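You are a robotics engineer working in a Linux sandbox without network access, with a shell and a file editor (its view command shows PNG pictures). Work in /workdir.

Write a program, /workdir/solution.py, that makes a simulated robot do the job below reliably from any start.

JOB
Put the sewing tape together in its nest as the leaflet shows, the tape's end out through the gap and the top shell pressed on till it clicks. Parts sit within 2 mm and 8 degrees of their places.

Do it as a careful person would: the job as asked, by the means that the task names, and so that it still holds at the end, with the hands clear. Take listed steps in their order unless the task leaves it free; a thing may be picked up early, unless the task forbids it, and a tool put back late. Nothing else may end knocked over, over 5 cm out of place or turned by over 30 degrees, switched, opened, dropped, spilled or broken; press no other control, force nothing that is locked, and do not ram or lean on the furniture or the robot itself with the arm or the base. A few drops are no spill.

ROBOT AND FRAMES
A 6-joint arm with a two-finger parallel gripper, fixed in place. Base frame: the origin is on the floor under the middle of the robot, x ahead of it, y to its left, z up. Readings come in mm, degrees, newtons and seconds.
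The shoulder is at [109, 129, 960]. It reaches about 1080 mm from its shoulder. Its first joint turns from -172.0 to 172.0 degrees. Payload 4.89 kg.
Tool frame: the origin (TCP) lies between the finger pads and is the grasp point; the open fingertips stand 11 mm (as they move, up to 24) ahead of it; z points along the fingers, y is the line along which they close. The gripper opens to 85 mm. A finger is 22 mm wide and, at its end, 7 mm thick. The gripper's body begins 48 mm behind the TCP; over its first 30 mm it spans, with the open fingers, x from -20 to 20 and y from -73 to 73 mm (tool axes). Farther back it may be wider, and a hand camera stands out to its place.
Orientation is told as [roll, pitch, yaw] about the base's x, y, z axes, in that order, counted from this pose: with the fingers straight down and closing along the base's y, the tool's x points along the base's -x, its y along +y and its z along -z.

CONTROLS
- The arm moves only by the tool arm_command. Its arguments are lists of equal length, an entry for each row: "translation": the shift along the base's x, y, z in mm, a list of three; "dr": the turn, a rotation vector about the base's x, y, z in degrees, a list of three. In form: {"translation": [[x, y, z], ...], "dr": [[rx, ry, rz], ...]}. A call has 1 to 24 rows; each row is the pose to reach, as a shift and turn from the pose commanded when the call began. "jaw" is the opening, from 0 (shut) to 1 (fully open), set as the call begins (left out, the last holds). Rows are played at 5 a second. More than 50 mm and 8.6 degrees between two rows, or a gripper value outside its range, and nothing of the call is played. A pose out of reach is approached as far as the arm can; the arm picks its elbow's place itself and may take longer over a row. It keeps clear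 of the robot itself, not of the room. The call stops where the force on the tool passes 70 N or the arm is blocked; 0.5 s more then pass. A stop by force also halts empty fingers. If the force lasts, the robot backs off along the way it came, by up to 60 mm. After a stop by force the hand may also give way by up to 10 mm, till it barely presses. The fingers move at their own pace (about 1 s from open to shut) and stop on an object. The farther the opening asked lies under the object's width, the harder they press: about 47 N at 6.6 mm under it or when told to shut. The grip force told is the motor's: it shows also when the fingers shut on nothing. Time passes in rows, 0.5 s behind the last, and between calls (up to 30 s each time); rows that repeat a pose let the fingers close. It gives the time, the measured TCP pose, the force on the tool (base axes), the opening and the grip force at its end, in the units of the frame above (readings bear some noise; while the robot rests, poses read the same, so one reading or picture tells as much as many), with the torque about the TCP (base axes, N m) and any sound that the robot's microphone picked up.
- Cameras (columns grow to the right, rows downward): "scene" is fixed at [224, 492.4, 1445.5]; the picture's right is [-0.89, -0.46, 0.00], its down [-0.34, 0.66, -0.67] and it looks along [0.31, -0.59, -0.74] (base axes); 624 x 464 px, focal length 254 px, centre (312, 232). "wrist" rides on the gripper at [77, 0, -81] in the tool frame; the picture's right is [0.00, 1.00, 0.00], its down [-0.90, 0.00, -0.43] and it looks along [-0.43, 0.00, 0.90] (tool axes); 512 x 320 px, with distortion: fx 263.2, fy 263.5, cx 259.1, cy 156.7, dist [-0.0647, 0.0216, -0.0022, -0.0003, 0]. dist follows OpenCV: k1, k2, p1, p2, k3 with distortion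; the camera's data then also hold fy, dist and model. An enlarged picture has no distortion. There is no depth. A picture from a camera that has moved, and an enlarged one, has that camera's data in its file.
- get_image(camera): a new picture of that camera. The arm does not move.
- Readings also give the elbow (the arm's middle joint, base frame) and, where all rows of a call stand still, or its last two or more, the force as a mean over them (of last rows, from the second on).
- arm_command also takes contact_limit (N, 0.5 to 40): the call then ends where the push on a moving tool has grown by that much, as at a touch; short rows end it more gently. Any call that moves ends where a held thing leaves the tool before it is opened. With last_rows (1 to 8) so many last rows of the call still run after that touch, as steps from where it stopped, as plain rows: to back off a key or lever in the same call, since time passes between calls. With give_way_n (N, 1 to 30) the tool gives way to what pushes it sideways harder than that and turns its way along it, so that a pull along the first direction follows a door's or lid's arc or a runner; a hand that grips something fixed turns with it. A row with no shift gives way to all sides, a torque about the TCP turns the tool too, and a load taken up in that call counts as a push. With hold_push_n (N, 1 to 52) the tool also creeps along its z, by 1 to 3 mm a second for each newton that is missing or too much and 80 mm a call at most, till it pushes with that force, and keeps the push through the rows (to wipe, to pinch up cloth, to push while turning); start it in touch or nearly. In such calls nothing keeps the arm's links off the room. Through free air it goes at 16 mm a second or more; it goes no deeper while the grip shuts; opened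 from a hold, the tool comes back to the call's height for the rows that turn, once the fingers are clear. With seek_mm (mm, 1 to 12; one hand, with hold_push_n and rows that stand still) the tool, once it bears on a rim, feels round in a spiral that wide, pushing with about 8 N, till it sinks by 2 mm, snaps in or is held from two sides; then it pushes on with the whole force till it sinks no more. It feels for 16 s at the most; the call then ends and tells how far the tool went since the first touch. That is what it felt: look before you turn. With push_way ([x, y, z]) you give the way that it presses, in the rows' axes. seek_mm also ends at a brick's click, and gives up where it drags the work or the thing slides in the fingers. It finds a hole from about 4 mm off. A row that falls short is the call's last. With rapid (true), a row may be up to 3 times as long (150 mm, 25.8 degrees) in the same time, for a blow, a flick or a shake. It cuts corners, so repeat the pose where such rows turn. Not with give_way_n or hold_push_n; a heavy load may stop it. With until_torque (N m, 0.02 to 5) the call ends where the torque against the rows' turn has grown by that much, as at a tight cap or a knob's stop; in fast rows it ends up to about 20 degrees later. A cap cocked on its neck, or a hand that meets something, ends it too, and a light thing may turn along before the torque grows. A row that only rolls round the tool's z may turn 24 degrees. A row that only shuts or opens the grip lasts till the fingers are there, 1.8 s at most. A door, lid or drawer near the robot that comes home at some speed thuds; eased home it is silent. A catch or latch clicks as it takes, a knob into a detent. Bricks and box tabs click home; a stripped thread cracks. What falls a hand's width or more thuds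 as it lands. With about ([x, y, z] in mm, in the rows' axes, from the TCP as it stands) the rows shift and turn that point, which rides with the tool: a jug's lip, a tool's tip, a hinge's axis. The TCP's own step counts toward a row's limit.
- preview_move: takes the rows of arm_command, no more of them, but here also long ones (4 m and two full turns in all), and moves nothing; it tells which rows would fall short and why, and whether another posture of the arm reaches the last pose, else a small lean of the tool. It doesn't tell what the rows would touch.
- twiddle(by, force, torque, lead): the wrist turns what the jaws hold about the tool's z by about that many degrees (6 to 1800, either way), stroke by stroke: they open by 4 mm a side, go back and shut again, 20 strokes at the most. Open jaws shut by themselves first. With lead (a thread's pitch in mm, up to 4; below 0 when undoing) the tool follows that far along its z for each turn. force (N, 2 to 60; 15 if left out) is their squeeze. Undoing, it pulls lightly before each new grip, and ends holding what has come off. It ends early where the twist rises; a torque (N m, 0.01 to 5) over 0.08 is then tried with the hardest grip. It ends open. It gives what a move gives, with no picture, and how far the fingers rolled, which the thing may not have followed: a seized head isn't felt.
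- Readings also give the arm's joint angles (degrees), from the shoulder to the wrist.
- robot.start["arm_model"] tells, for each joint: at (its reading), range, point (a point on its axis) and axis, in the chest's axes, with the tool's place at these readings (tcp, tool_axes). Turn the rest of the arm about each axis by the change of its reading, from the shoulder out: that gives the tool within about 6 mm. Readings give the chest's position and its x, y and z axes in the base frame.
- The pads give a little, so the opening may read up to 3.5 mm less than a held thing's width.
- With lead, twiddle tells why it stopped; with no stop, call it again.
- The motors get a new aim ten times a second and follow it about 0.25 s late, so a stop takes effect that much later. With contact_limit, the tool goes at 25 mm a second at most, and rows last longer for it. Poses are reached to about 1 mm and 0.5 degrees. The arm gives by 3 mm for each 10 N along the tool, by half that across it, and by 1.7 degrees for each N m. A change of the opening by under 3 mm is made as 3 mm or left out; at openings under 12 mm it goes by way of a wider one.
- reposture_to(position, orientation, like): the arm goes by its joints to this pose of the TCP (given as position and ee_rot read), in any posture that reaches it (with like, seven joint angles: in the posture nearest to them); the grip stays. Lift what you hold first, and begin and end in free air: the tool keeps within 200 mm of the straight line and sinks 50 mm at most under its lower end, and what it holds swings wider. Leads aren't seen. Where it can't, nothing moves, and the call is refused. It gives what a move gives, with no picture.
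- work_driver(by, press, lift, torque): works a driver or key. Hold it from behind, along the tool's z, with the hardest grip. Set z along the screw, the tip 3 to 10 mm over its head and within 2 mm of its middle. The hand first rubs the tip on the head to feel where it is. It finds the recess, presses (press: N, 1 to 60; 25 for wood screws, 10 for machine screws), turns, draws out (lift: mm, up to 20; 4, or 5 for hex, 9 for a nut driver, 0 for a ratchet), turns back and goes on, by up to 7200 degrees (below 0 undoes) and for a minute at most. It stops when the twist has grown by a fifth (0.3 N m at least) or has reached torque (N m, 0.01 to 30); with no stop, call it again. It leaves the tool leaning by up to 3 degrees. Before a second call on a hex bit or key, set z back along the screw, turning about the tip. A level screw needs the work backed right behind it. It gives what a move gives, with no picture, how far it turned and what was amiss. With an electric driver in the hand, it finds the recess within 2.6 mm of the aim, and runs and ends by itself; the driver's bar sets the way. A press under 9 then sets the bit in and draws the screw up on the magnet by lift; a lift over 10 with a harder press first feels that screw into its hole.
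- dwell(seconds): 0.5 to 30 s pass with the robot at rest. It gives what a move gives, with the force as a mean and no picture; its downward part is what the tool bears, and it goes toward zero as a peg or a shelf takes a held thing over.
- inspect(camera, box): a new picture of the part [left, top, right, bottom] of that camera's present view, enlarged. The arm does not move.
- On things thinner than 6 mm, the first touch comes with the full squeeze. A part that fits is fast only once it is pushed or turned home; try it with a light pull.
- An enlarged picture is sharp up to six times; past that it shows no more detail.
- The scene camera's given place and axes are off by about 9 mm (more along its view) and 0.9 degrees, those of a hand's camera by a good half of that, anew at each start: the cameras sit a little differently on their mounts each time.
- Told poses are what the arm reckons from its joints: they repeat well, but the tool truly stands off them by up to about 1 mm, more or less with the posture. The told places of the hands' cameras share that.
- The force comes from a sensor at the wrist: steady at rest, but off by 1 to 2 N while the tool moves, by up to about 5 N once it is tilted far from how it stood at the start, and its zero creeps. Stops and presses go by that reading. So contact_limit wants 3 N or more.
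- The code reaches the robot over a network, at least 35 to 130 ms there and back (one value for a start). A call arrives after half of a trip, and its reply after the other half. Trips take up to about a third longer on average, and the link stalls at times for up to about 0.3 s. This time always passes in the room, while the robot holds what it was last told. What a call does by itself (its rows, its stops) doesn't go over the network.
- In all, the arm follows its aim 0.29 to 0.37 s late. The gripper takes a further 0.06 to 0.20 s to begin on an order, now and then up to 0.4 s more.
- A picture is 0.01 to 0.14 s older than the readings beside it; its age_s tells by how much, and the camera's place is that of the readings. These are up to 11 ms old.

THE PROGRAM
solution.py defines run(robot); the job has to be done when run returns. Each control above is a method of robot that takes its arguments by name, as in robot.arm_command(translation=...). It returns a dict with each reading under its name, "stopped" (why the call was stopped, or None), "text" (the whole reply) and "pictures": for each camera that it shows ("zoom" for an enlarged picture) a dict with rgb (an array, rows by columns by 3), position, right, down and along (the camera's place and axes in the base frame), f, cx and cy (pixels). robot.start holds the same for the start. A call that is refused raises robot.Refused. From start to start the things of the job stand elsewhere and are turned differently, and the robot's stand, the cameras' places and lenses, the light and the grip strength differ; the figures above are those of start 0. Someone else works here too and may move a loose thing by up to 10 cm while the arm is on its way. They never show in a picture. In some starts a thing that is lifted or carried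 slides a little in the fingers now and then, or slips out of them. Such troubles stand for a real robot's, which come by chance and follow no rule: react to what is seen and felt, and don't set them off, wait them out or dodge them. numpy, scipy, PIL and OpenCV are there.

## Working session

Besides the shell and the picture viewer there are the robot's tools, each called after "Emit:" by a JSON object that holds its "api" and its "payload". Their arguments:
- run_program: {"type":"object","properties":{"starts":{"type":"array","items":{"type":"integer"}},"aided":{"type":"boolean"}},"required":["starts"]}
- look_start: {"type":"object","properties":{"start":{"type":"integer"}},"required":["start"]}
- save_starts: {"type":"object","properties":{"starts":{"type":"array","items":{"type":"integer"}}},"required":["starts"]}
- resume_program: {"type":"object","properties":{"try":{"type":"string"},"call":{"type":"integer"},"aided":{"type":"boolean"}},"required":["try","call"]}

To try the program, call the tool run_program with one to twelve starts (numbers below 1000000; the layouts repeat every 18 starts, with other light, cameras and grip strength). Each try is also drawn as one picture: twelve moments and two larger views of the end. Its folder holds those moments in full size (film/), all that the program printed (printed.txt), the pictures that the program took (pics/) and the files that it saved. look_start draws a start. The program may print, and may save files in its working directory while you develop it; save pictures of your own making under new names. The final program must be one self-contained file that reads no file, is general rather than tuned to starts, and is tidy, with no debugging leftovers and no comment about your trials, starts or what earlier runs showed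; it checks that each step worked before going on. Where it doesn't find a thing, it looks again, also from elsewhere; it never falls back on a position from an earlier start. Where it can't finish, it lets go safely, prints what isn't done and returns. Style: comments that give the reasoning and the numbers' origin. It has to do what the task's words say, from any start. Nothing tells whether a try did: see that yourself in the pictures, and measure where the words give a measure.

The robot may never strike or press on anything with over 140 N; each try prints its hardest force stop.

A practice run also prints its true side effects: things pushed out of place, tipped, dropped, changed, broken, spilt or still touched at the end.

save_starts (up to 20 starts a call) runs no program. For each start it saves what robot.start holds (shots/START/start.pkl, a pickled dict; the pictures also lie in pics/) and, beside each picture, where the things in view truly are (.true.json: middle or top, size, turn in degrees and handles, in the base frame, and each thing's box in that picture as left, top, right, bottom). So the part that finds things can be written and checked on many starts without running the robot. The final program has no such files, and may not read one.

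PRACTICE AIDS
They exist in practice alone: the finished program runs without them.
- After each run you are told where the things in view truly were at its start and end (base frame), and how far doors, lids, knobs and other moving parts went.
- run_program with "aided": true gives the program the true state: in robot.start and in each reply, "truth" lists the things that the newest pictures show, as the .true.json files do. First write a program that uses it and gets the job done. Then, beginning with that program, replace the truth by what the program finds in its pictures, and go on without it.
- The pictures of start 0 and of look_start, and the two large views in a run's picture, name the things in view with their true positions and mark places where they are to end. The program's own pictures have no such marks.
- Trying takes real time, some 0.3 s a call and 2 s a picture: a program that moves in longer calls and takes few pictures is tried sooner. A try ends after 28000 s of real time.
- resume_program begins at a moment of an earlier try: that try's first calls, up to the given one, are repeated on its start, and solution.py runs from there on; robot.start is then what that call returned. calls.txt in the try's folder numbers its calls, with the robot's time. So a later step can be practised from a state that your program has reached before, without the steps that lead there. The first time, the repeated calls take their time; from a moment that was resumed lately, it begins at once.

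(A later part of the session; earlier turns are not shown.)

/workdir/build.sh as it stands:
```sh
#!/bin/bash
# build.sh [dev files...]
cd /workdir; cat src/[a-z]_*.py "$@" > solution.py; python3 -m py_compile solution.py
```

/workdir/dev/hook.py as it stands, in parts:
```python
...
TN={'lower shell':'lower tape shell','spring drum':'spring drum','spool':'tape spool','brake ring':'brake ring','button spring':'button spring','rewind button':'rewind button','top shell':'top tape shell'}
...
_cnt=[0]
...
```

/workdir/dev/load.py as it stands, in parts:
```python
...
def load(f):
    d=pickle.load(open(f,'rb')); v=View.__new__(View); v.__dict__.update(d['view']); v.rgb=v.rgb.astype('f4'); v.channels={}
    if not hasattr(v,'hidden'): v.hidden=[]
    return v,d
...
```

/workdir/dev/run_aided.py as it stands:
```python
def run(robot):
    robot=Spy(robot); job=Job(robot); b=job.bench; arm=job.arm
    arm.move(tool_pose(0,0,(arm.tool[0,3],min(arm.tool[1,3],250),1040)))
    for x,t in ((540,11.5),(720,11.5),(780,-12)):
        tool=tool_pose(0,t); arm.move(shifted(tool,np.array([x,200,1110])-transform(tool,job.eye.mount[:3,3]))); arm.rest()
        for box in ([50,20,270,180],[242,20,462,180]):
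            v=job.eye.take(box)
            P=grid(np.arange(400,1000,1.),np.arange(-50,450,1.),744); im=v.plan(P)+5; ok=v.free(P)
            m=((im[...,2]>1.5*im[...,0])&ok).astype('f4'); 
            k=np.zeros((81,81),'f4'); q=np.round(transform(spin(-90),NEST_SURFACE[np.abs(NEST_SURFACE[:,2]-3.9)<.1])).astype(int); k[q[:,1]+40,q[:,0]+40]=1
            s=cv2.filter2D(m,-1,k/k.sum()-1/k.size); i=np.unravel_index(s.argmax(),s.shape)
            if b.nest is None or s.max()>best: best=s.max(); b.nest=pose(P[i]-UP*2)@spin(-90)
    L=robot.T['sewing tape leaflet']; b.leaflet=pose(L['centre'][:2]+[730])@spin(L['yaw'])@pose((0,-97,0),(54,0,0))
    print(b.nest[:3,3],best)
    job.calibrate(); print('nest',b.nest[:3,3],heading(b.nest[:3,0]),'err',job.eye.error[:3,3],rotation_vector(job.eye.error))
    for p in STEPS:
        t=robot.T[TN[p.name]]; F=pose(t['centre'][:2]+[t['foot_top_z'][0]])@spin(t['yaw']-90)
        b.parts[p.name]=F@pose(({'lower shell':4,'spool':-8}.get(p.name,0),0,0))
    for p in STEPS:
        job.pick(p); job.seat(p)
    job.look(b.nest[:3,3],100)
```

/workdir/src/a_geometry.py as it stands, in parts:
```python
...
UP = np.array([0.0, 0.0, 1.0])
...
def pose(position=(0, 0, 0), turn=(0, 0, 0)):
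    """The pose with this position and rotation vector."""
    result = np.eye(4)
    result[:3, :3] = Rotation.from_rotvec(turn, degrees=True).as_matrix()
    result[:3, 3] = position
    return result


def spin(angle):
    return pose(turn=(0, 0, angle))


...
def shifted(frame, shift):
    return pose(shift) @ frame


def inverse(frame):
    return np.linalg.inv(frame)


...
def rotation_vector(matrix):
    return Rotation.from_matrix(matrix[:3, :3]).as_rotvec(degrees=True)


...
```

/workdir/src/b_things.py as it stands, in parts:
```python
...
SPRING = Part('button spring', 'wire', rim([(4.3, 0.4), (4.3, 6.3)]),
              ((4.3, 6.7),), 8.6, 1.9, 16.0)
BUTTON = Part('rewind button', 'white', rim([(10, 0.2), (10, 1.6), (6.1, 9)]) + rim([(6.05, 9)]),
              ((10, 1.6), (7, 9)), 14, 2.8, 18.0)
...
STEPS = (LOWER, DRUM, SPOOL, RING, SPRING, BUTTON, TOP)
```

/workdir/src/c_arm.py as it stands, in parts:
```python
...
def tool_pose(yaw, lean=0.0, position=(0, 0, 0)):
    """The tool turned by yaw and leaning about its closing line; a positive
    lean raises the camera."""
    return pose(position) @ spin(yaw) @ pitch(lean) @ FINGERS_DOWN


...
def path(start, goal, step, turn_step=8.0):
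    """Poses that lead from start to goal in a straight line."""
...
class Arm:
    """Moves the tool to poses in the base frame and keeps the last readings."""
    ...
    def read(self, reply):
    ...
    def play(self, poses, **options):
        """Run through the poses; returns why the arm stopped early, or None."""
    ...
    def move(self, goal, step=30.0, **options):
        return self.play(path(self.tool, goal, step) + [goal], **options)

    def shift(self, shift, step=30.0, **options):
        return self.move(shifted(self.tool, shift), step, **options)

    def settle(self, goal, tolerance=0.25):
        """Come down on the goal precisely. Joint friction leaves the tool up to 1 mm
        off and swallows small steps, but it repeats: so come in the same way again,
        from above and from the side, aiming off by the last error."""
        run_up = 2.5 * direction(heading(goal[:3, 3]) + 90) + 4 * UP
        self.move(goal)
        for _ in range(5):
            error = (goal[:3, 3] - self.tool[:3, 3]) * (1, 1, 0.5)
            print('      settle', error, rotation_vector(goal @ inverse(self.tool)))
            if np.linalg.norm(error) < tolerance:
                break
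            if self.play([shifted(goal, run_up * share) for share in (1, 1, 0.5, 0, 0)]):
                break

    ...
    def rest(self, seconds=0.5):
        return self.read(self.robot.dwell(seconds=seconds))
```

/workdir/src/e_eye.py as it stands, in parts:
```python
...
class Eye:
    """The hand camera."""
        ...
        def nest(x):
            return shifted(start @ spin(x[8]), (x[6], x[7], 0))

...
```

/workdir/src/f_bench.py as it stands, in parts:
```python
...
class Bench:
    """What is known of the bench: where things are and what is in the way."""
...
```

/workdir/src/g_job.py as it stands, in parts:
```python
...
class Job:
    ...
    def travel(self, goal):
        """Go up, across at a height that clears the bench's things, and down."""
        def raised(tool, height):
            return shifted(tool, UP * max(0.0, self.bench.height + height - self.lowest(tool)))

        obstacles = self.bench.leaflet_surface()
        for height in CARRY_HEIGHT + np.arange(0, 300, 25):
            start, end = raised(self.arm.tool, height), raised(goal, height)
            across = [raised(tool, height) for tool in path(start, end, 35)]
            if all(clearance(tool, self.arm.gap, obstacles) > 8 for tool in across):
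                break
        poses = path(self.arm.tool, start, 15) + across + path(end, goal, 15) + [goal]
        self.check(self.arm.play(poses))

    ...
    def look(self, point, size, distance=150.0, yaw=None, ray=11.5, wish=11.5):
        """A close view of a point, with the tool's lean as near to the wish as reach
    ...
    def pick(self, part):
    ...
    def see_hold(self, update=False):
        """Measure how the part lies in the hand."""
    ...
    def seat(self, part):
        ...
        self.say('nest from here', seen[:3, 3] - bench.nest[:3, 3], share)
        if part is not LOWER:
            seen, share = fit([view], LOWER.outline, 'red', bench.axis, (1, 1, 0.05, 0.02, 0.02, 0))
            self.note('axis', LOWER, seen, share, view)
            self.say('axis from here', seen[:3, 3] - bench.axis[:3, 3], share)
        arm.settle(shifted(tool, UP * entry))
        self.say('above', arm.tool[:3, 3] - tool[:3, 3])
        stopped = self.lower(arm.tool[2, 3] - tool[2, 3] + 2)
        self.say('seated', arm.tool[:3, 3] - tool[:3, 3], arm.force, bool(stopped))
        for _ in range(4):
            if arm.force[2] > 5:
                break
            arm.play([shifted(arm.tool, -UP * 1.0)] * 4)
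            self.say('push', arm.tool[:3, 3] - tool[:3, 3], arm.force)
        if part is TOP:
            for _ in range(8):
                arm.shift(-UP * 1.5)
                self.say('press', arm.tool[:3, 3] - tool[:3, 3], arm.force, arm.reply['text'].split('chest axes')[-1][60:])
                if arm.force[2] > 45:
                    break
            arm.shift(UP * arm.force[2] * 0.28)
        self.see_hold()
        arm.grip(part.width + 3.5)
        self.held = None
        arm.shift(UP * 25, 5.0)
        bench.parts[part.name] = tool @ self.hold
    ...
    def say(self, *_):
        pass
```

View /tmp/m.png

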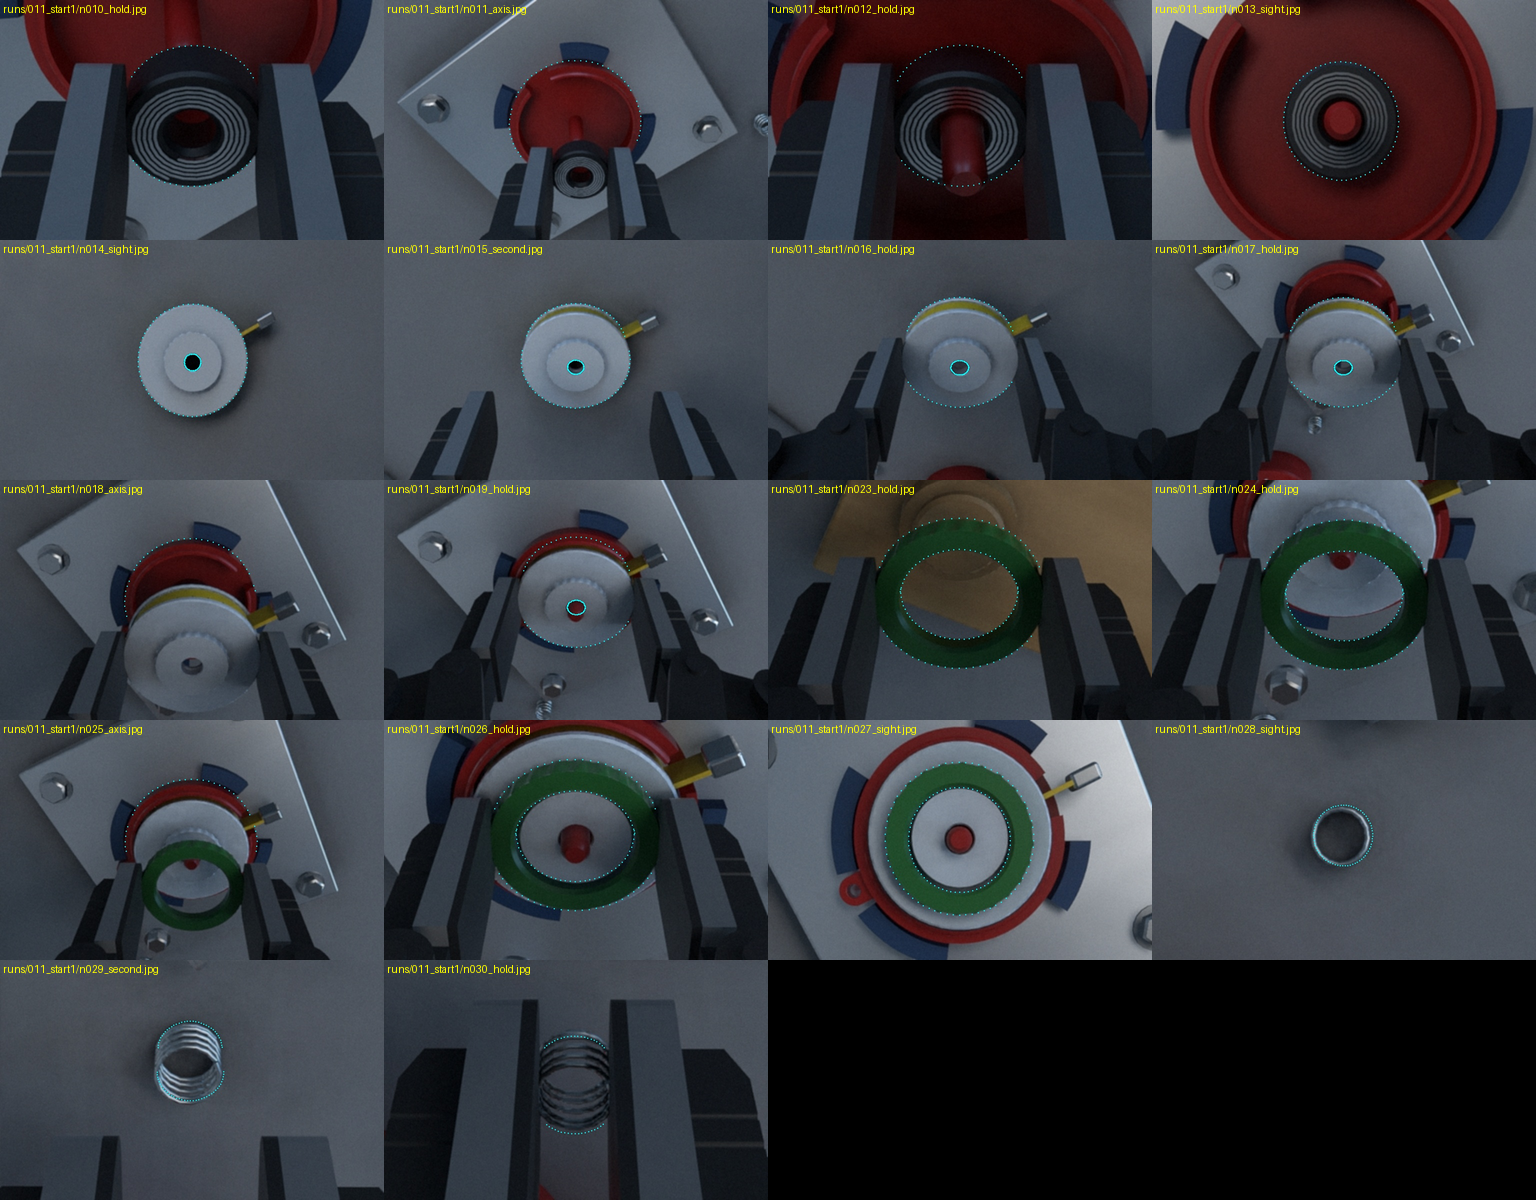

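View /workdir/runs/011_start1/film.png

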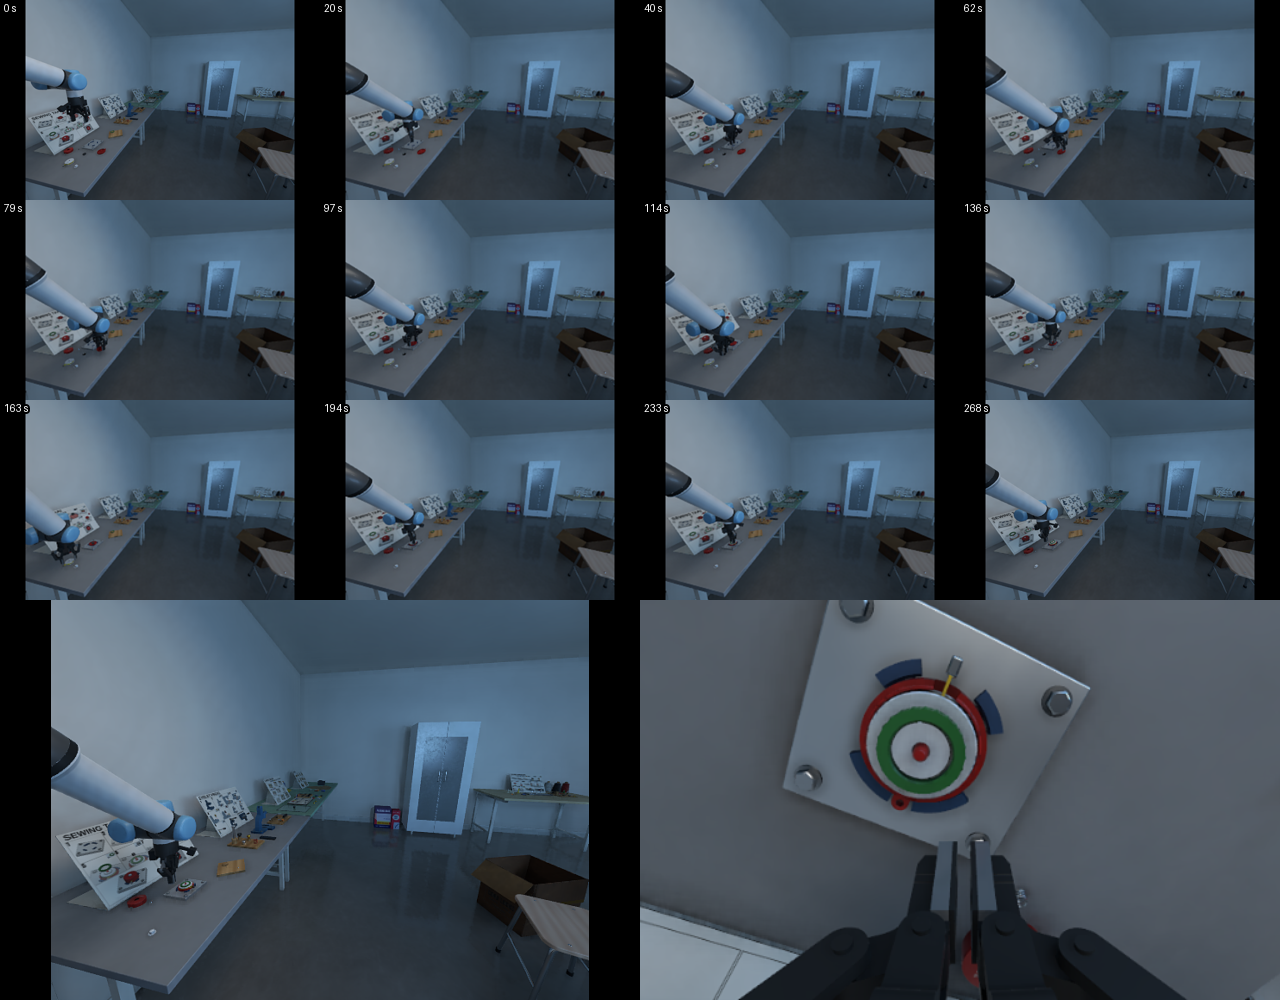

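```bash
cd /workdir && cat > dev/probe1.py <<'E'
def run(robot):
    arm=Arm(robot); print(robot.start['text'][:600])
    o=robot.arm_command(translation=[[0,0,0]]*5,dr=[[0,0,0]]*5); print(o['stopped'],o['finger_gap'],o['finger_force'])
    for k in range(3):
        for d in ((0,0,8),(0,0,8),(0,0,8),(-20,-10,0),(20,10,0),(0,0,-24)):
            s=arm.shift(np.array(d,float),15); print(d,s,arm.gap,arm.reply['finger_force'],arm.reply['time'])
            if s: print(arm.reply['text']); break
        if s: break
    arm.rest(1)
    arm.move(tool_pose(0,0,arm.tool[:3,3]+(20,0,90)))
    o=robot.get_image(camera='wrist'); print([t for t in o['truth'] if 'spring' in t['name']])
E
./build.sh dev/probe1.py
```

```text
(no output)
```

Emit:
{"api": "resume_program", "payload": {"try": "011_start1", "call": 181, "aided": true}}

```text
start 1: the program ran to its end; ended at 278 s after 8 calls; force stops 0; side effects: none; picture: runs/012_start1/film.png
truly, at the start (base frame, mm): lower tape shell middle [660.0, 48.0, 740.0], turned -105.0 degrees; spring drum middle [610.0, 148.0, 734.0], turned 63.0 degrees; tape spool middle [525.0, 178.0, 737.0], turned -96.0 degrees; brake ring middle [897.0, 128.0, 751.0], turned 34.0 degrees; button spring middle [642.0, 230.0, 733.0], turned -96.0 degrees; rewind button middle [515.0, 108.0, 735.0], turned 54.0 degrees; top tape shell middle [611.0, 285.0, 738.0], turned -80.0 degrees; small parts board middle [892.0, 90.0, 741.0], turned 34.0 degrees; sewing tape leaflet middle [767.0, 439.0, 863.0], turned 1.0 degrees
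truly, at the end (base frame, mm): lower tape shell middle [710.0, 174.0, 752.0], turned 0.0 degrees; tape spool middle [711.0, 162.0, 751.0], turned 1.0 degrees; brake ring middle [710.0, 170.0, 757.0], turned 40.0 degrees; button spring middle [623.0, 221.0, 733.0], turned -92.0 degrees; rewind button middle [515.0, 108.0, 735.0], turned 54.0 degrees; top tape shell middle [611.0, 285.0, 738.0], turned -80.0 degrees; sewing tape leaflet middle [767.0, 439.0, 863.0], turned 1.0 degrees; small parts board middle [892.0, 90.0, 741.0], turned 34.0 degrees
5.85 times; it has an f, cx and cy of its own
None 8.2 28.0
(0, 0, 8) None 8.2 28.3 268.4
(0, 0, 8) None 8.2 27.8 269.5
(0, 0, 8) None 8.2 28.1 270.7
(-20, -10, 0) stopped in row 3: the held thing left the tool; the commanded pose is now the measured one 5.3 0.9 272.0
time: 272.0
position: [623.0, 219.7, 805.2]
ee_rot: [-0.3, 0.1, 143.9]
ft_force: [0.4, 0.3, -0.1]
ft_torque: [-0.04, 0.06, 0.02]
finger_gap: 5.3
finger_force: 0.9
joint angles: [8.4, 30.2, 0.0, 105.5, 136.0, 89.8, -135.5]
elbow: [271.1, 37.9, 1327.1]
joints allow a turn about the tool's z of: [310.0, -40.0]
chest position: [-0.0, 0.2, 959.9]
chest axes: [[1.0, 0.0, 0.0], [0.0, 1.0, 0.0], [0.0, 0.0, 1.0]]
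stopped in row 3: the held thing left the tool; the commanded pose is now the measured one
[{'name': 'spring drum', 'centre': [711.0, 170.0, 748.0], 'size': [19.0, 20.0, 8.0], 'yaw': 31.0, 'tilt': 0, 'foot_top_z': [744.0, 752.0]}, {'name': 'button spring', 'centre': [623.0, 221.0, 733.0], 'size': [8.0, 9.0, 7.0], 'yaw': -92.0, 'tilt': 0, 'foot_top_z': [730.0, 737.0]}]
```

```bash
cd /workdir && python3 - <<'E'
s=open('src/c_arm.py').read()
s=s.replace("            print('      settle', error, rotation_vector(goal @ inverse(self.tool)))\n","")
open('src/c_arm.py','w').write(s)
s=open('src/g_job.py').read()
s=s.replace("for tool in path(start, end, 35)]","for tool in path(start, end, 16 if self.held else 35)]")
s=s.replace('''        self.say('seated', arm.tool[:3, 3] - tool[:3, 3], arm.force, bool(stopped))
''','''        self.say('seated', arm.tool[:3, 3] - tool[:3, 3], arm.force, bool(stopped))
        if part in (SPRING, BUTTON):
            self.see_hold()
''')
s=s.replace("""                arm.shift(-UP * 1.5)
""","""                arm.play([shifted(arm.tool, -UP * 1.5)] * 4)
""").replace("for _ in range(8):\n                arm.play","for _ in range(12):\n                arm.play").replace("arm.reply['text'].split('chest axes')[-1][60:]","arm.reply['text'].split('chest axes')[-1][54:]")
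open('src/g_job.py','w').write(s)
s=open('dev/hook.py').read()
s+='''
def save_state(job):
    d=dict(bench={**job.bench.__dict__,'seated':[p.name for p in job.bench.seated]},eye={k:v for k,v in job.eye.__dict__.items() if k not in('robot','arm')},
           job={k:v for k,v in job.__dict__.items() if k not in('robot','arm','eye','bench','held')},held=job.held and job.held.name,T=job.robot.T,n=job.robot.n,cnt=_cnt[0])
    pickle.dump(d,open(f'state_{job.robot.n}.pkl','wb')); print('   state',job.robot.n)
def load_state(robot,f):
    d=pickle.load(open(f,'rb')); P={p.name:p for p in STEPS}
    job=Job.__new__(Job); job.robot=robot; job.arm=Arm(robot); job.eye=Eye.__new__(Eye); job.eye.__dict__.update(d['eye'],robot=robot,arm=job.arm)
    job.bench=Bench(); job.bench.__dict__.update(d['bench']); job.bench.seated=[P[n] for n in d['bench']['seated']]
    job.__dict__.update(d['job']); job.held=P.get(d['held']); robot.T=d['T']; robot.n=d['n']; _cnt[0]=d['cnt']
    return job
'''
open('dev/hook.py','w').write(s)
s=open('dev/run_aided.py').read()
a=s.index("    for p in STEPS:\n        t=")
s=s[:a]+'''    def from_truth(p):
        t=robot.T[TN[p.name]]; F=pose(t['centre'][:2]+[t['foot_top_z'][0]])@spin(t['yaw']-90)
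        b.parts[p.name]=F@pose(({'lower shell':4,'spool':-8}.get(p.name,0),0,0)); print('truth',t)
    for p in STEPS: from_truth(p)
    for p in STEPS:
        for k in range(4):
            try:
                save_state(job); job.pick(p); save_state(job); job.seat(p); break
            except Trouble as e:
                print('TROUBLE',p.name,e); job.held=None
                at=arm.tool[:3,3].copy(); at[2]=735; job.look(at,300,250); from_truth(p)
        else: return
    job.look(b.nest[:3,3],100); job.look(b.nest[:3,3]+UP*10,70,150,90,32,-12)
'''
open('dev/run_aided.py','w').write(s)
E
./build.sh dev/hook.py dev/run_aided.py
```

```text
(no output)
```

Emit:
{"api": "run_program", "payload": {"starts": [1,14,16,17], "aided": true}}

```text
start 1: the program ran to its end; ended at 502 s after 343 calls; force stops 0; side effects: none; picture: runs/013_start1/film.png
truly, at the start (base frame, mm): lower tape shell middle [660.0, 48.0, 740.0], turned -105.0 degrees; spring drum middle [610.0, 148.0, 734.0], turned 63.0 degrees; tape spool middle [525.0, 178.0, 737.0], turned -96.0 degrees; brake ring middle [897.0, 128.0, 751.0], turned 34.0 degrees; button spring middle [642.0, 230.0, 733.0], turned -96.0 degrees; rewind button middle [515.0, 108.0, 735.0], turned 54.0 degrees; top tape shell middle [611.0, 285.0, 738.0], turned -80.0 degrees; small parts board middle [892.0, 90.0, 741.0], turned 34.0 degrees; sewing tape leaflet middle [767.0, 439.0, 863.0], turned 1.0 degrees
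truly, at the end (base frame, mm): lower tape shell middle [710.0, 174.0, 752.0], turned 0.0 degrees; tape spool middle [710.0, 162.0, 751.0], turned 0.0 degrees; brake ring middle [710.0, 170.0, 757.0], turned 30.0 degrees; rewind button middle [709.0, 170.0, 765.0], turned 60.0 degrees; top tape shell middle [708.0, 171.0, 762.0], turned 0.0 degrees; small parts board middle [892.0, 90.0, 741.0], turned 34.0 degrees; sewing tape leaflet middle [767.0, 439.0, 863.0], turned 1.0 degrees; press ram middle [1127.0, 227.0, 797.0], turned 0.0 degrees; tooling rack middle [1155.0, 165.0, 752.0], turned 0.0 degrees

   state 282
[286] #47 sight top shell foot [611.64 284.68 730.35] yaw -170.0 slant 0.1 share 1.00 ('| true', [611.0, 285.0, 738.0], [730.0, 746.0], -80.0, 0)
[289] #48 second top shell foot [611.88 284.69 730.2 ] yaw -169.6 slant 0.8 share 0.84 ('| true', [611.0, 285.0, 738.0], [730.0, 746.0], -80.0, 0)
[298]   gripped 53.5 19.4 [0.7 0.3 0.8]
[299]   lifted 53.5 19.4 [ 0.4  0.  -0.7]
[301] #49 hold top shell foot [612.58 284.6  755.43] yaw -169.6 slant 1.1 share 0.83 ('| true', [612.0, 285.0, 763.0], [755.0, 771.0], -80.0, 0)
[301]   hold change [-0.12 -0.17 -0.63] [-0.44 -0.81 -0.  ]
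   state 301
[304] #50 hold top shell foot [705.95 171.92 779.85] yaw -90.4 slant 0.3 share 0.57 ('| true', [706.0, 172.0, 789.0], [779.0, 798.0], -1.0, 3)
[304]   hold change [-4.15  0.11  0.01] [-0.23  0.25  0.  ]
[306]   nest from here [-0.03  0.25  0.01] 0.55
[306] #51 axis lower shell foot [711.05 169.75 742.4 ] yaw -90.1 slant 0.2 share 0.41 ('| true', [710.0, 174.0, 752.0], [742.0, 763.0], 0.0, 0)
[306]   axis from here [ 0.53  0.19 -0.  ] 0.41
[312]   above [-0.55 -0.03 22.63]
[313]   seated [-0.05  0.07  5.33] [0.4 0.1 0.3] True
[314]   push [0.05 0.07 5.23] [0.7 0.  2.7]
[315]   push [-0.05  0.07  4.83] [-0.8  0.2  4.6]
[316]   push [-0.25  0.27  4.83] [-0.3  0.   4.9]
[317]   push [0.35 0.17 4.03] [-0.1  0.   5.7]
[318]   press [ 0.35 -0.03  3.73] [ 1.2 -0.1  8. ]  1.0]]
[319]   press [ 0.25 -0.73  2.83] [ 0.9 -0.6  9. ] 0.0001, 1.0]]
[320]   press [ 0.55 -0.73  2.43] [ 0.3 -1.2 10.4] 0.0001, 1.0]]
[321]   press [ 0.85 -0.73  1.83] [ 0.8 -1.9 13.3] 0.0001, 1.0]]
[322]   press [ 1.25 -0.83  1.33] [ 0.5 -2.6 16. ] 0.0001, 1.0]]
[323]   press [ 1.15 -0.73  1.03] [ 1.1 -1.4 18.1] 0.0001, 1.0]]
[324]   press [ 1.05 -0.53 -2.37] [ 0.4 -1.6 14.4] 0.0001, 1.0]]
[325]   press [ 0.75 -0.43 -2.37] [ 1.1 -1.7 16.5] 0.0001, 1.0]]
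[326]   press [ 1.15 -0.33 -2.57] [ 0.  -2.1 18.1] 0.0001, 1.0]]
[327]   press [ 1.05 -0.23 -4.57] [ 1.4 -1.6 18.6] 0.0001, 1.0]]
[328]   press [ 1.05 -0.23 -4.67] [ 0.7 -2.  20.8] 0.0002, 1.0]]
[329]   press [ 1.15 -0.23 -4.77] [-0.2 -2.2 24.7] 0.0002, 1.0]]
[332] #52 hold top shell foot [708.88 171.4  744.96] yaw -90.0 slant 0.6 share 0.15 ('| true', [708.0, 172.0, 761.0], [747.0, 775.0], 0.0, 9)
[332]   hold change [-3.4  -0.06 -0.01] [0.04 0.39 0.  ]
[337] #53 sight top shell foot [707.06 171.92 756.08] yaw -90.1 slant 0.1 share 0.61 ('| true', [708.0, 171.0, 762.0], [747.0, 776.0], 0.0, 10)
[337]   placed [-2.42 -3.48 13.67] [ 0.13 -0.06 -0.26]

start 14: the program ran to its end; ended at 475 s after 334 calls; force stops 0; side effects: none; picture: runs/013_start14/film.png
truly, at the start (base frame, mm): lower tape shell middle [701.0, 27.0, 740.0], turned 111.0 degrees; spring drum middle [569.0, 122.0, 734.0], turned -97.0 degrees; tape spool middle [587.0, 259.0, 737.0], turned -9.0 degrees; brake ring middle [919.0, 185.0, 751.0], turned 11.0 degrees; rewind button middle [568.0, 6.0, 735.0], turned 97.0 degrees; top tape shell middle [669.0, 274.0, 738.0], turned 23.0 degrees
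truly, at the end (base frame, mm): lower tape shell middle [710.0, 174.0, 752.0], turned 0.0 degrees; tape spool middle [710.0, 162.0, 751.0], turned 1.0 degrees; rewind button middle [710.0, 170.0, 765.0], turned 102.0 degrees; top tape shell middle [710.0, 170.0, 758.0], turned 0.0 degrees; small parts board middle [900.0, 152.0, 741.0], turned 11.0 degrees; sewing tape leaflet middle [684.0, 431.0, 863.0], turned -1.0 degrees; press ram middle [1127.0, 227.0, 797.0], turned 0.0 degrees
0.0, 765.0], [760.0, 769.0], 101.0, 0)
[280]   placed [ 0.15  0.57 25.32] [ -0.23  -0.39 100.  ]
   state 280
[284] #48 sight top shell foot [669.16 275.04 730.  ] yaw -67.0 slant 0.0 share 0.97 ('| true', [669.0, 274.0, 738.0], [730.0, 746.0], 23.0, 0)
[287] #49 second top shell foot [669.14 275.16 729.85] yaw -66.8 slant 0.6 share 0.81 ('| true', [669.0, 274.0, 738.0], [730.0, 746.0], 23.0, 0)
[291]   gripped 54.0 18.3 [-0.3 -0.5  0.3]
[292]   lifted 54.0 18.3 [-0.2  0.1 -1.6]
[294] #50 hold top shell foot [669.21 275.1  755.35] yaw -67.3 slant 0.8 share 0.83 ('| true', [669.0, 274.0, 763.0], [755.0, 771.0], 22.0, 0)
[294]   hold change [ 0.17  0.1  -0.39] [-0.09 -0.2   0.  ]
   state 294
[297] #51 hold top shell foot [710.66 171.3  779.98] yaw -89.2 slant 0.6 share 0.72 ('| true', [710.0, 170.0, 788.0], [779.0, 796.0], 0.0, 0)
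[297]   hold change [ 0.    0.   -0.03] [ 0.02 -0.08 -0.  ]
[299]   nest from here [ 0.49  0.15 -0.01] 0.75
[299] #52 axis lower shell foot [710.52 171.24 742.5 ] yaw -89.6 slant 0.3 share 0.35 ('| true', [710.0, 174.0, 752.0], [742.0, 763.0], 0.0, 0)
[299]   axis from here [ 0.17 -0.37  0.  ] 0.35
[305]   above [-0.8  -0.33 22.95]
[306]   seated [-0.8  -0.53  1.25] [-0.7 -0.2  1. ] True
[307]   push [-0.7  -0.53  1.15] [-0.7  0.   3.1]
[308]   push [-0.6  -0.53  1.05] [-1.2  0.   5.2]
[309]   press [-0.3  -0.43  0.95] [-1.2  0.   7.4]  1.0]]
[310]   press [ 0.3  -0.13  0.65] [-1.7 -0.1 11.2] 0.0001, 1.0]]
[311]   press [ 0.4  -0.33  0.45] [-1.1  0.2 13. ] 0.0001, 1.0]]
[312]   press [ 0.7  -0.63 -0.65] [-1.3  0.1 13. ] 0.0001, 1.0]]
[313]   press [ 0.8  -0.43 -2.25] [-0.9 -0.3 12.8] 0.0001, 1.0]]
[314]   press [ 0.7  -0.33 -3.05] [-1.3  0.4 14. ] 0.0001, 1.0]]
[315]   press [ 0.8  -0.43 -3.35] [-2.   0.7 17.2] 0.0001, 1.0]]
[316]   press [ 0.8  -0.33 -3.45] [-1.9 -1.6 19.5] 0.0001, 1.0]]
[317]   press [ 1.1  -0.43 -4.15] [-3.2  0.6 23.4] 0.0001, 1.0]]
[318]   press [ 1.1  -0.13 -5.05] [-3.1 -1.5 24.9] 0.0002, 1.0]]
[319]   press [ 1.   -0.13 -5.05] [-2.   1.7 25.9] 0.0001, 1.0]]
[320]   press [ 1.1  -0.13 -5.15] [-5.5  0.4 31.1] 0.0002, 1.0]]
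[323] #53 hold top shell foot [713.35 175.44 744.53] yaw -89.8 slant 0.6 share 0.25 ('| true', [710.0, 170.0, 758.0], [750.0, 766.0], 0.0, 1)
[323]   hold change [-4.69  0.39 -0.01] [0.34 0.07 0.  ]
[328] #54 sight top shell foot [710.85 170.95 750.28] yaw -89.6 slant 0.3 share 0.91 ('| true', [710.0, 170.0, 758.0], [750.0, 766.0], 0.0, 0)
[328]   placed [0.03 0.48 7.79] [-0.07 -0.39 -0.22]

start 16: the program ran to its end; ended at 311 s after 215 calls; force stops 0; side effects: none; picture: runs/013_start16/film.png
truly, at the start (base frame, mm): lower tape shell middle [595.0, 102.0, 740.0], turned -142.0 degrees; spring drum middle [703.0, 361.0, 734.0], turned -151.0 degrees; tape spool middle [493.0, 263.0, 737.0], turned 160.0 degrees; rewind button middle [791.0, 360.0, 735.0], turned 169.0 degrees; top tape shell middle [686.0, 140.0, 738.0], turned -8.0 degrees; door lever middle [189.0, 772.0, 1021.0], turned to -0.0 degrees (shut 0.0, open 40.0)
truly, at the end (base frame, mm): lower tape shell middle [710.0, 274.0, 752.0], turned 0.0 degrees; tape spool middle [710.0, 262.0, 751.0], turned 1.0 degrees; brake ring middle [710.0, 270.0, 757.0], turned 1.0 degrees; button spring middle [751.0, 363.0, 733.0], turned -82.0 degrees; rewind button middle [791.0, 360.0, 735.0], turned 169.0 degrees; top tape shell middle [686.0, 140.0, 738.0], turned -8.0 degrees; small parts board middle [867.0, 239.0, 741.0], turned -4.0 degrees; sewing tape leaflet middle [688.0, 538.0, 863.0], turned 8.0 degrees; press ram middle [1127.0, 327.0, 797.0], turned 0.0 degrees; tooling rack middle [1155.0, 265.0, 752.0], turned 0.0 degrees
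truly, parts that move: door lever turns from 0 (shut) to 40 (open) degrees: -0 at the start, -0 to -0 on the way, -0 at the end
 -0.1  3.4]
[168]   push [ 0.4  -0.23  0.49] [-0.5  0.   5.4]
[170] #26 hold brake ring foot [710.83 270.41 755.2 ] yaw -89.6 slant 1.0 share 0.65 ('| true', [710.0, 270.0, 757.0], [755.0, 760.0], 1.0, 1)
[170]   hold change [-0.14 -0.02 -0.02] [ 0.04 -0.48 -0.  ]
[175] #27 sight brake ring foot [710.22 270.59 756.06] yaw -89.8 slant 0.6 share 0.97 ('| true', [710.0, 270.0, 757.0], [755.0, 759.0], 1.0, 0)
[175]   placed [ 0.54 -0.1  14.06] [ 0.01  0.16 -0.  ]
   state 175
[179] #28 sight button spring foot [751.44 364.2  742.81] yaw -172.0 slant 0.0 share 0.93 ('| true', [751.0, 363.0, 733.0], [730.0, 737.0], -82.0, 0)
[182] #29 second button spring foot [751.55 363.95 729.2 ] yaw -172.0 slant 0.7 share 0.08 ('| true', [751.0, 363.0, 733.0], [730.0, 737.0], -82.0, 0)
TROUBLE button spring the button spring has moved
truth {'name': 'button spring', 'centre': [751.0, 363.0, 733.0], 'size': [8.0, 9.0, 7.0], 'yaw': -82.0, 'tilt': 0, 'foot_top_z': [730.0, 737.0]}
   state 185
[189] #30 sight button spring foot [751.32 364.01 742.84] yaw -172.0 slant 0.0 share 0.96 ('| true', [751.0, 363.0, 733.0], [730.0, 737.0], -82.0, 0)
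[192] #31 second button spring foot [751.1  364.28 731.25] yaw -172.0 slant 0.6 share 0.07 ('| true', [751.0, 363.0, 733.0], [730.0, 737.0], -82.0, 0)
TROUBLE button spring the button spring has moved
truth {'name': 'button spring', 'centre': [751.0, 363.0, 733.0], 'size': [8.0, 9.0, 7.0], 'yaw': -82.0, 'tilt': 0, 'foot_top_z': [730.0, 737.0]}
   state 195
[199] #32 sight button spring foot [751.59 363.91 742.82] yaw -172.0 slant 0.0 share 0.96 ('| true', [751.0, 363.0, 733.0], [730.0, 737.0], -82.0, 0)
[202] #33 second button spring foot [751.69 363.89 729.28] yaw -172.0 slant 0.1 share 0.11 ('| true', [751.0, 363.0, 733.0], [730.0, 737.0], -82.0, 0)
TROUBLE button spring the button spring has moved
truth {'name': 'button spring', 'centre': [751.0, 363.0, 733.0], 'size': [8.0, 9.0, 7.0], 'yaw': -82.0, 'tilt': 0, 'foot_top_z': [730.0, 737.0]}
   state 205
[209] #34 sight button spring foot [751.4  364.27 742.69] yaw -172.0 slant 0.0 share 0.90 ('| true', [751.0, 363.0, 733.0], [730.0, 737.0], -82.0, 0)
[212] #35 second button spring foot [751.62 364.35 730.12] yaw -172.0 slant 0.2 share 0.11 ('| true', [751.0, 363.0, 733.0], [730.0, 737.0], -82.0, 0)
TROUBLE button spring the button spring has moved
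truth {'name': 'button spring', 'centre': [751.0, 363.0, 733.0], 'size': [8.0, 9.0, 7.0], 'yaw': -82.0, 'tilt': 0, 'foot_top_z': [730.0, 737.0]}

start 17: the program ran to its end; ended at 498 s after 342 calls; force stops 0; side effects: none; picture: runs/013_start17/film.png
truly, at the start (base frame, mm): lower tape shell middle [646.0, 11.0, 740.0], turned -172.0 degrees; spring drum middle [964.0, 15.0, 734.0], turned 130.0 degrees; tape spool middle [792.0, 10.0, 737.0], turned 156.0 degrees; top tape shell middle [576.0, 180.0, 738.0], turned -138.0 degrees
truly, at the end (base frame, mm): lower tape shell middle [710.0, 123.0, 752.0], turned 0.0 degrees; tape spool middle [710.0, 111.0, 751.0], turned 0.0 degrees; rewind button middle [710.0, 120.0, 765.0], turned 90.0 degrees; top tape shell middle [710.0, 120.0, 758.0], turned 0.0 degrees; small parts board middle [887.0, 137.0, 741.0], turned -15.0 degrees; sewing tape leaflet middle [661.0, 408.0, 863.0], turned 9.0 degrees; press ram middle [1127.0, 177.0, 797.0], turned 0.0 degrees; tooling rack middle [1155.0, 115.0, 752.0], turned 0.0 degrees
truly, parts that move: light switch rocker turns from -7 (shut) to 7 (open) degrees: 7 at the start, 7 to 7 on the way, 7 at the end
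w 0.0 slant 0.3 share 0.85 ('| true', [710.0, 120.0, 765.0], [760.0, 769.0], 90.0, 0)
[288]   placed [ 0.34  0.46 18.66] [-0.1   0.23 90.  ]
   state 288
[292] #50 sight top shell foot [575.9  180.08 729.75] yaw 132.0 slant 0.2 share 1.00 ('| true', [576.0, 180.0, 738.0], [730.0, 746.0], -138.0, 0)
[295] #51 second top shell foot [575.64 179.97 729.82] yaw 132.3 slant 1.2 share 0.38 ('| true', [576.0, 180.0, 738.0], [730.0, 746.0], -138.0, 0)
[299]   gripped 53.6 18.7 [-0.3  0.  -0.1]
[300]   lifted 53.6 18.5 [-0.1 -0.3 -0.3]
[302] #52 hold top shell foot [575.79 180.08 754.78] yaw 132.3 slant 1.1 share 0.81 ('| true', [576.0, 180.0, 763.0], [755.0, 771.0], -138.0, 0)
[302]   hold change [ 0.38  0.05 -0.26] [-0.63 -0.02  0.  ]
   state 302
[305] #53 hold top shell foot [709.54 119.25 779.13] yaw -89.9 slant 0.1 share 0.68 ('| true', [710.0, 119.0, 787.0], [779.0, 795.0], 0.0, 1)
[305]   hold change [-0.09  0.04  0.15] [-0.27  0.17  0.  ]
[307]   nest from here [0.12 0.56 0.01] 0.65
[307] #54 axis lower shell foot [710.32 119.52 741.69] yaw -90.0 slant 0.5 share 0.68 ('| true', [710.0, 123.0, 752.0], [742.0, 763.0], 0.0, 0)
[307]   axis from here [ 0.3  0.3 -0. ] 0.68
[313]   above [-0.23 -0.07 22.39]
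[314]   seated [-0.23 -0.07  1.79] [ 0.3 -0.3  1.4] True
[315]   push [-0.13 -0.07  1.69] [ 0.  -0.3  3. ]
[316]   push [0.07 0.03 1.59] [ 0.  -0.6  5.1]
[317]   press [0.27 0.13 1.49] [-0.7 -0.2  7.3]  1.0]]
[318]   press [-0.03 -0.17  1.29] [ 0.   0.4 11.3]  1.0]]
[319]   press [0.57 0.03 1.09] [-2.2  0.  13.7]  1.0]]
[320]   press [ 0.27 -0.27  0.09] [-0.5  0.7 14.3]  1.0]]
[321]   press [ 0.37  0.13 -2.81] [ 0.  -0.3 12.3] 0.0001, 1.0]]
[322]   press [ 0.57 -0.07 -3.01] [-2.1  1.8 16.5]  1.0]]
[323]   press [ 0.37  0.43 -4.61] [-1.3  0.5 15.3] 0.0001, 1.0]]
[324]   press [ 0.57  0.33 -4.71] [-2.8  1.3 18.3]  1.0]]
[325]   press [ 0.57  0.23 -4.91] [-0.9  0.8 20.2] 0.0001, 1.0]]
[326]   press [ 0.47  0.13 -5.31] [-1.9  1.1 24.3] 0.0001, 1.0]]
[327]   press [ 0.37  0.13 -5.51] [-2.3  1.3 24.7] 0.0001, 1.0]]
[328]   press [ 0.47  0.13 -5.51] [-3.5  1.5 29. ] 0.0001, 1.0]]
[331] #55 hold top shell foot [710.06 119.48 743.36] yaw -90.0 slant 1.0 share 0.14 ('| true', [711.0, 120.0, 758.0], [750.0, 766.0], 0.0, 0)
[331]   hold change [0.22 0.1  0.02] [-0.   -0.58 -0.  ]
[336] #56 sight top shell foot [710.78 119.24 749.61] yaw -90.0 slant 0.8 share 1.00 ('| true', [710.0, 120.0, 758.0], [750.0, 766.0], 0.0, 0)
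[336]   placed [0.24 0.75 7.91] [-0.21 -0.61  0.15]
```

```bash
cd /workdir; grep -H TROUBLE runs/013_*/printed.txt | cut -c1-200
```

```text
runs/013_start1/printed.txt:TROUBLE lower shell the lower shell is not where it was
runs/013_start1/printed.txt:TROUBLE brake ring the fingers did not close on the brake ring
runs/013_start14/printed.txt:TROUBLE spool the spool cannot be seated as it is held
runs/013_start14/printed.txt:TROUBLE spool the spool is not where it was
runs/013_start16/printed.txt:TROUBLE button spring the button spring has moved
runs/013_start16/printed.txt:TROUBLE button spring the button spring has moved
runs/013_start16/printed.txt:TROUBLE button spring the button spring has moved
runs/013_start16/printed.txt:TROUBLE button spring the button spring has moved
runs/013_start17/printed.txt:TROUBLE brake ring the fingers did not close on the brake ring
runs/013_start17/printed.txt:TROUBLE button spring the button spring has moved
runs/013_start17/printed.txt:TROUBLE button spring the button spring has moved
```

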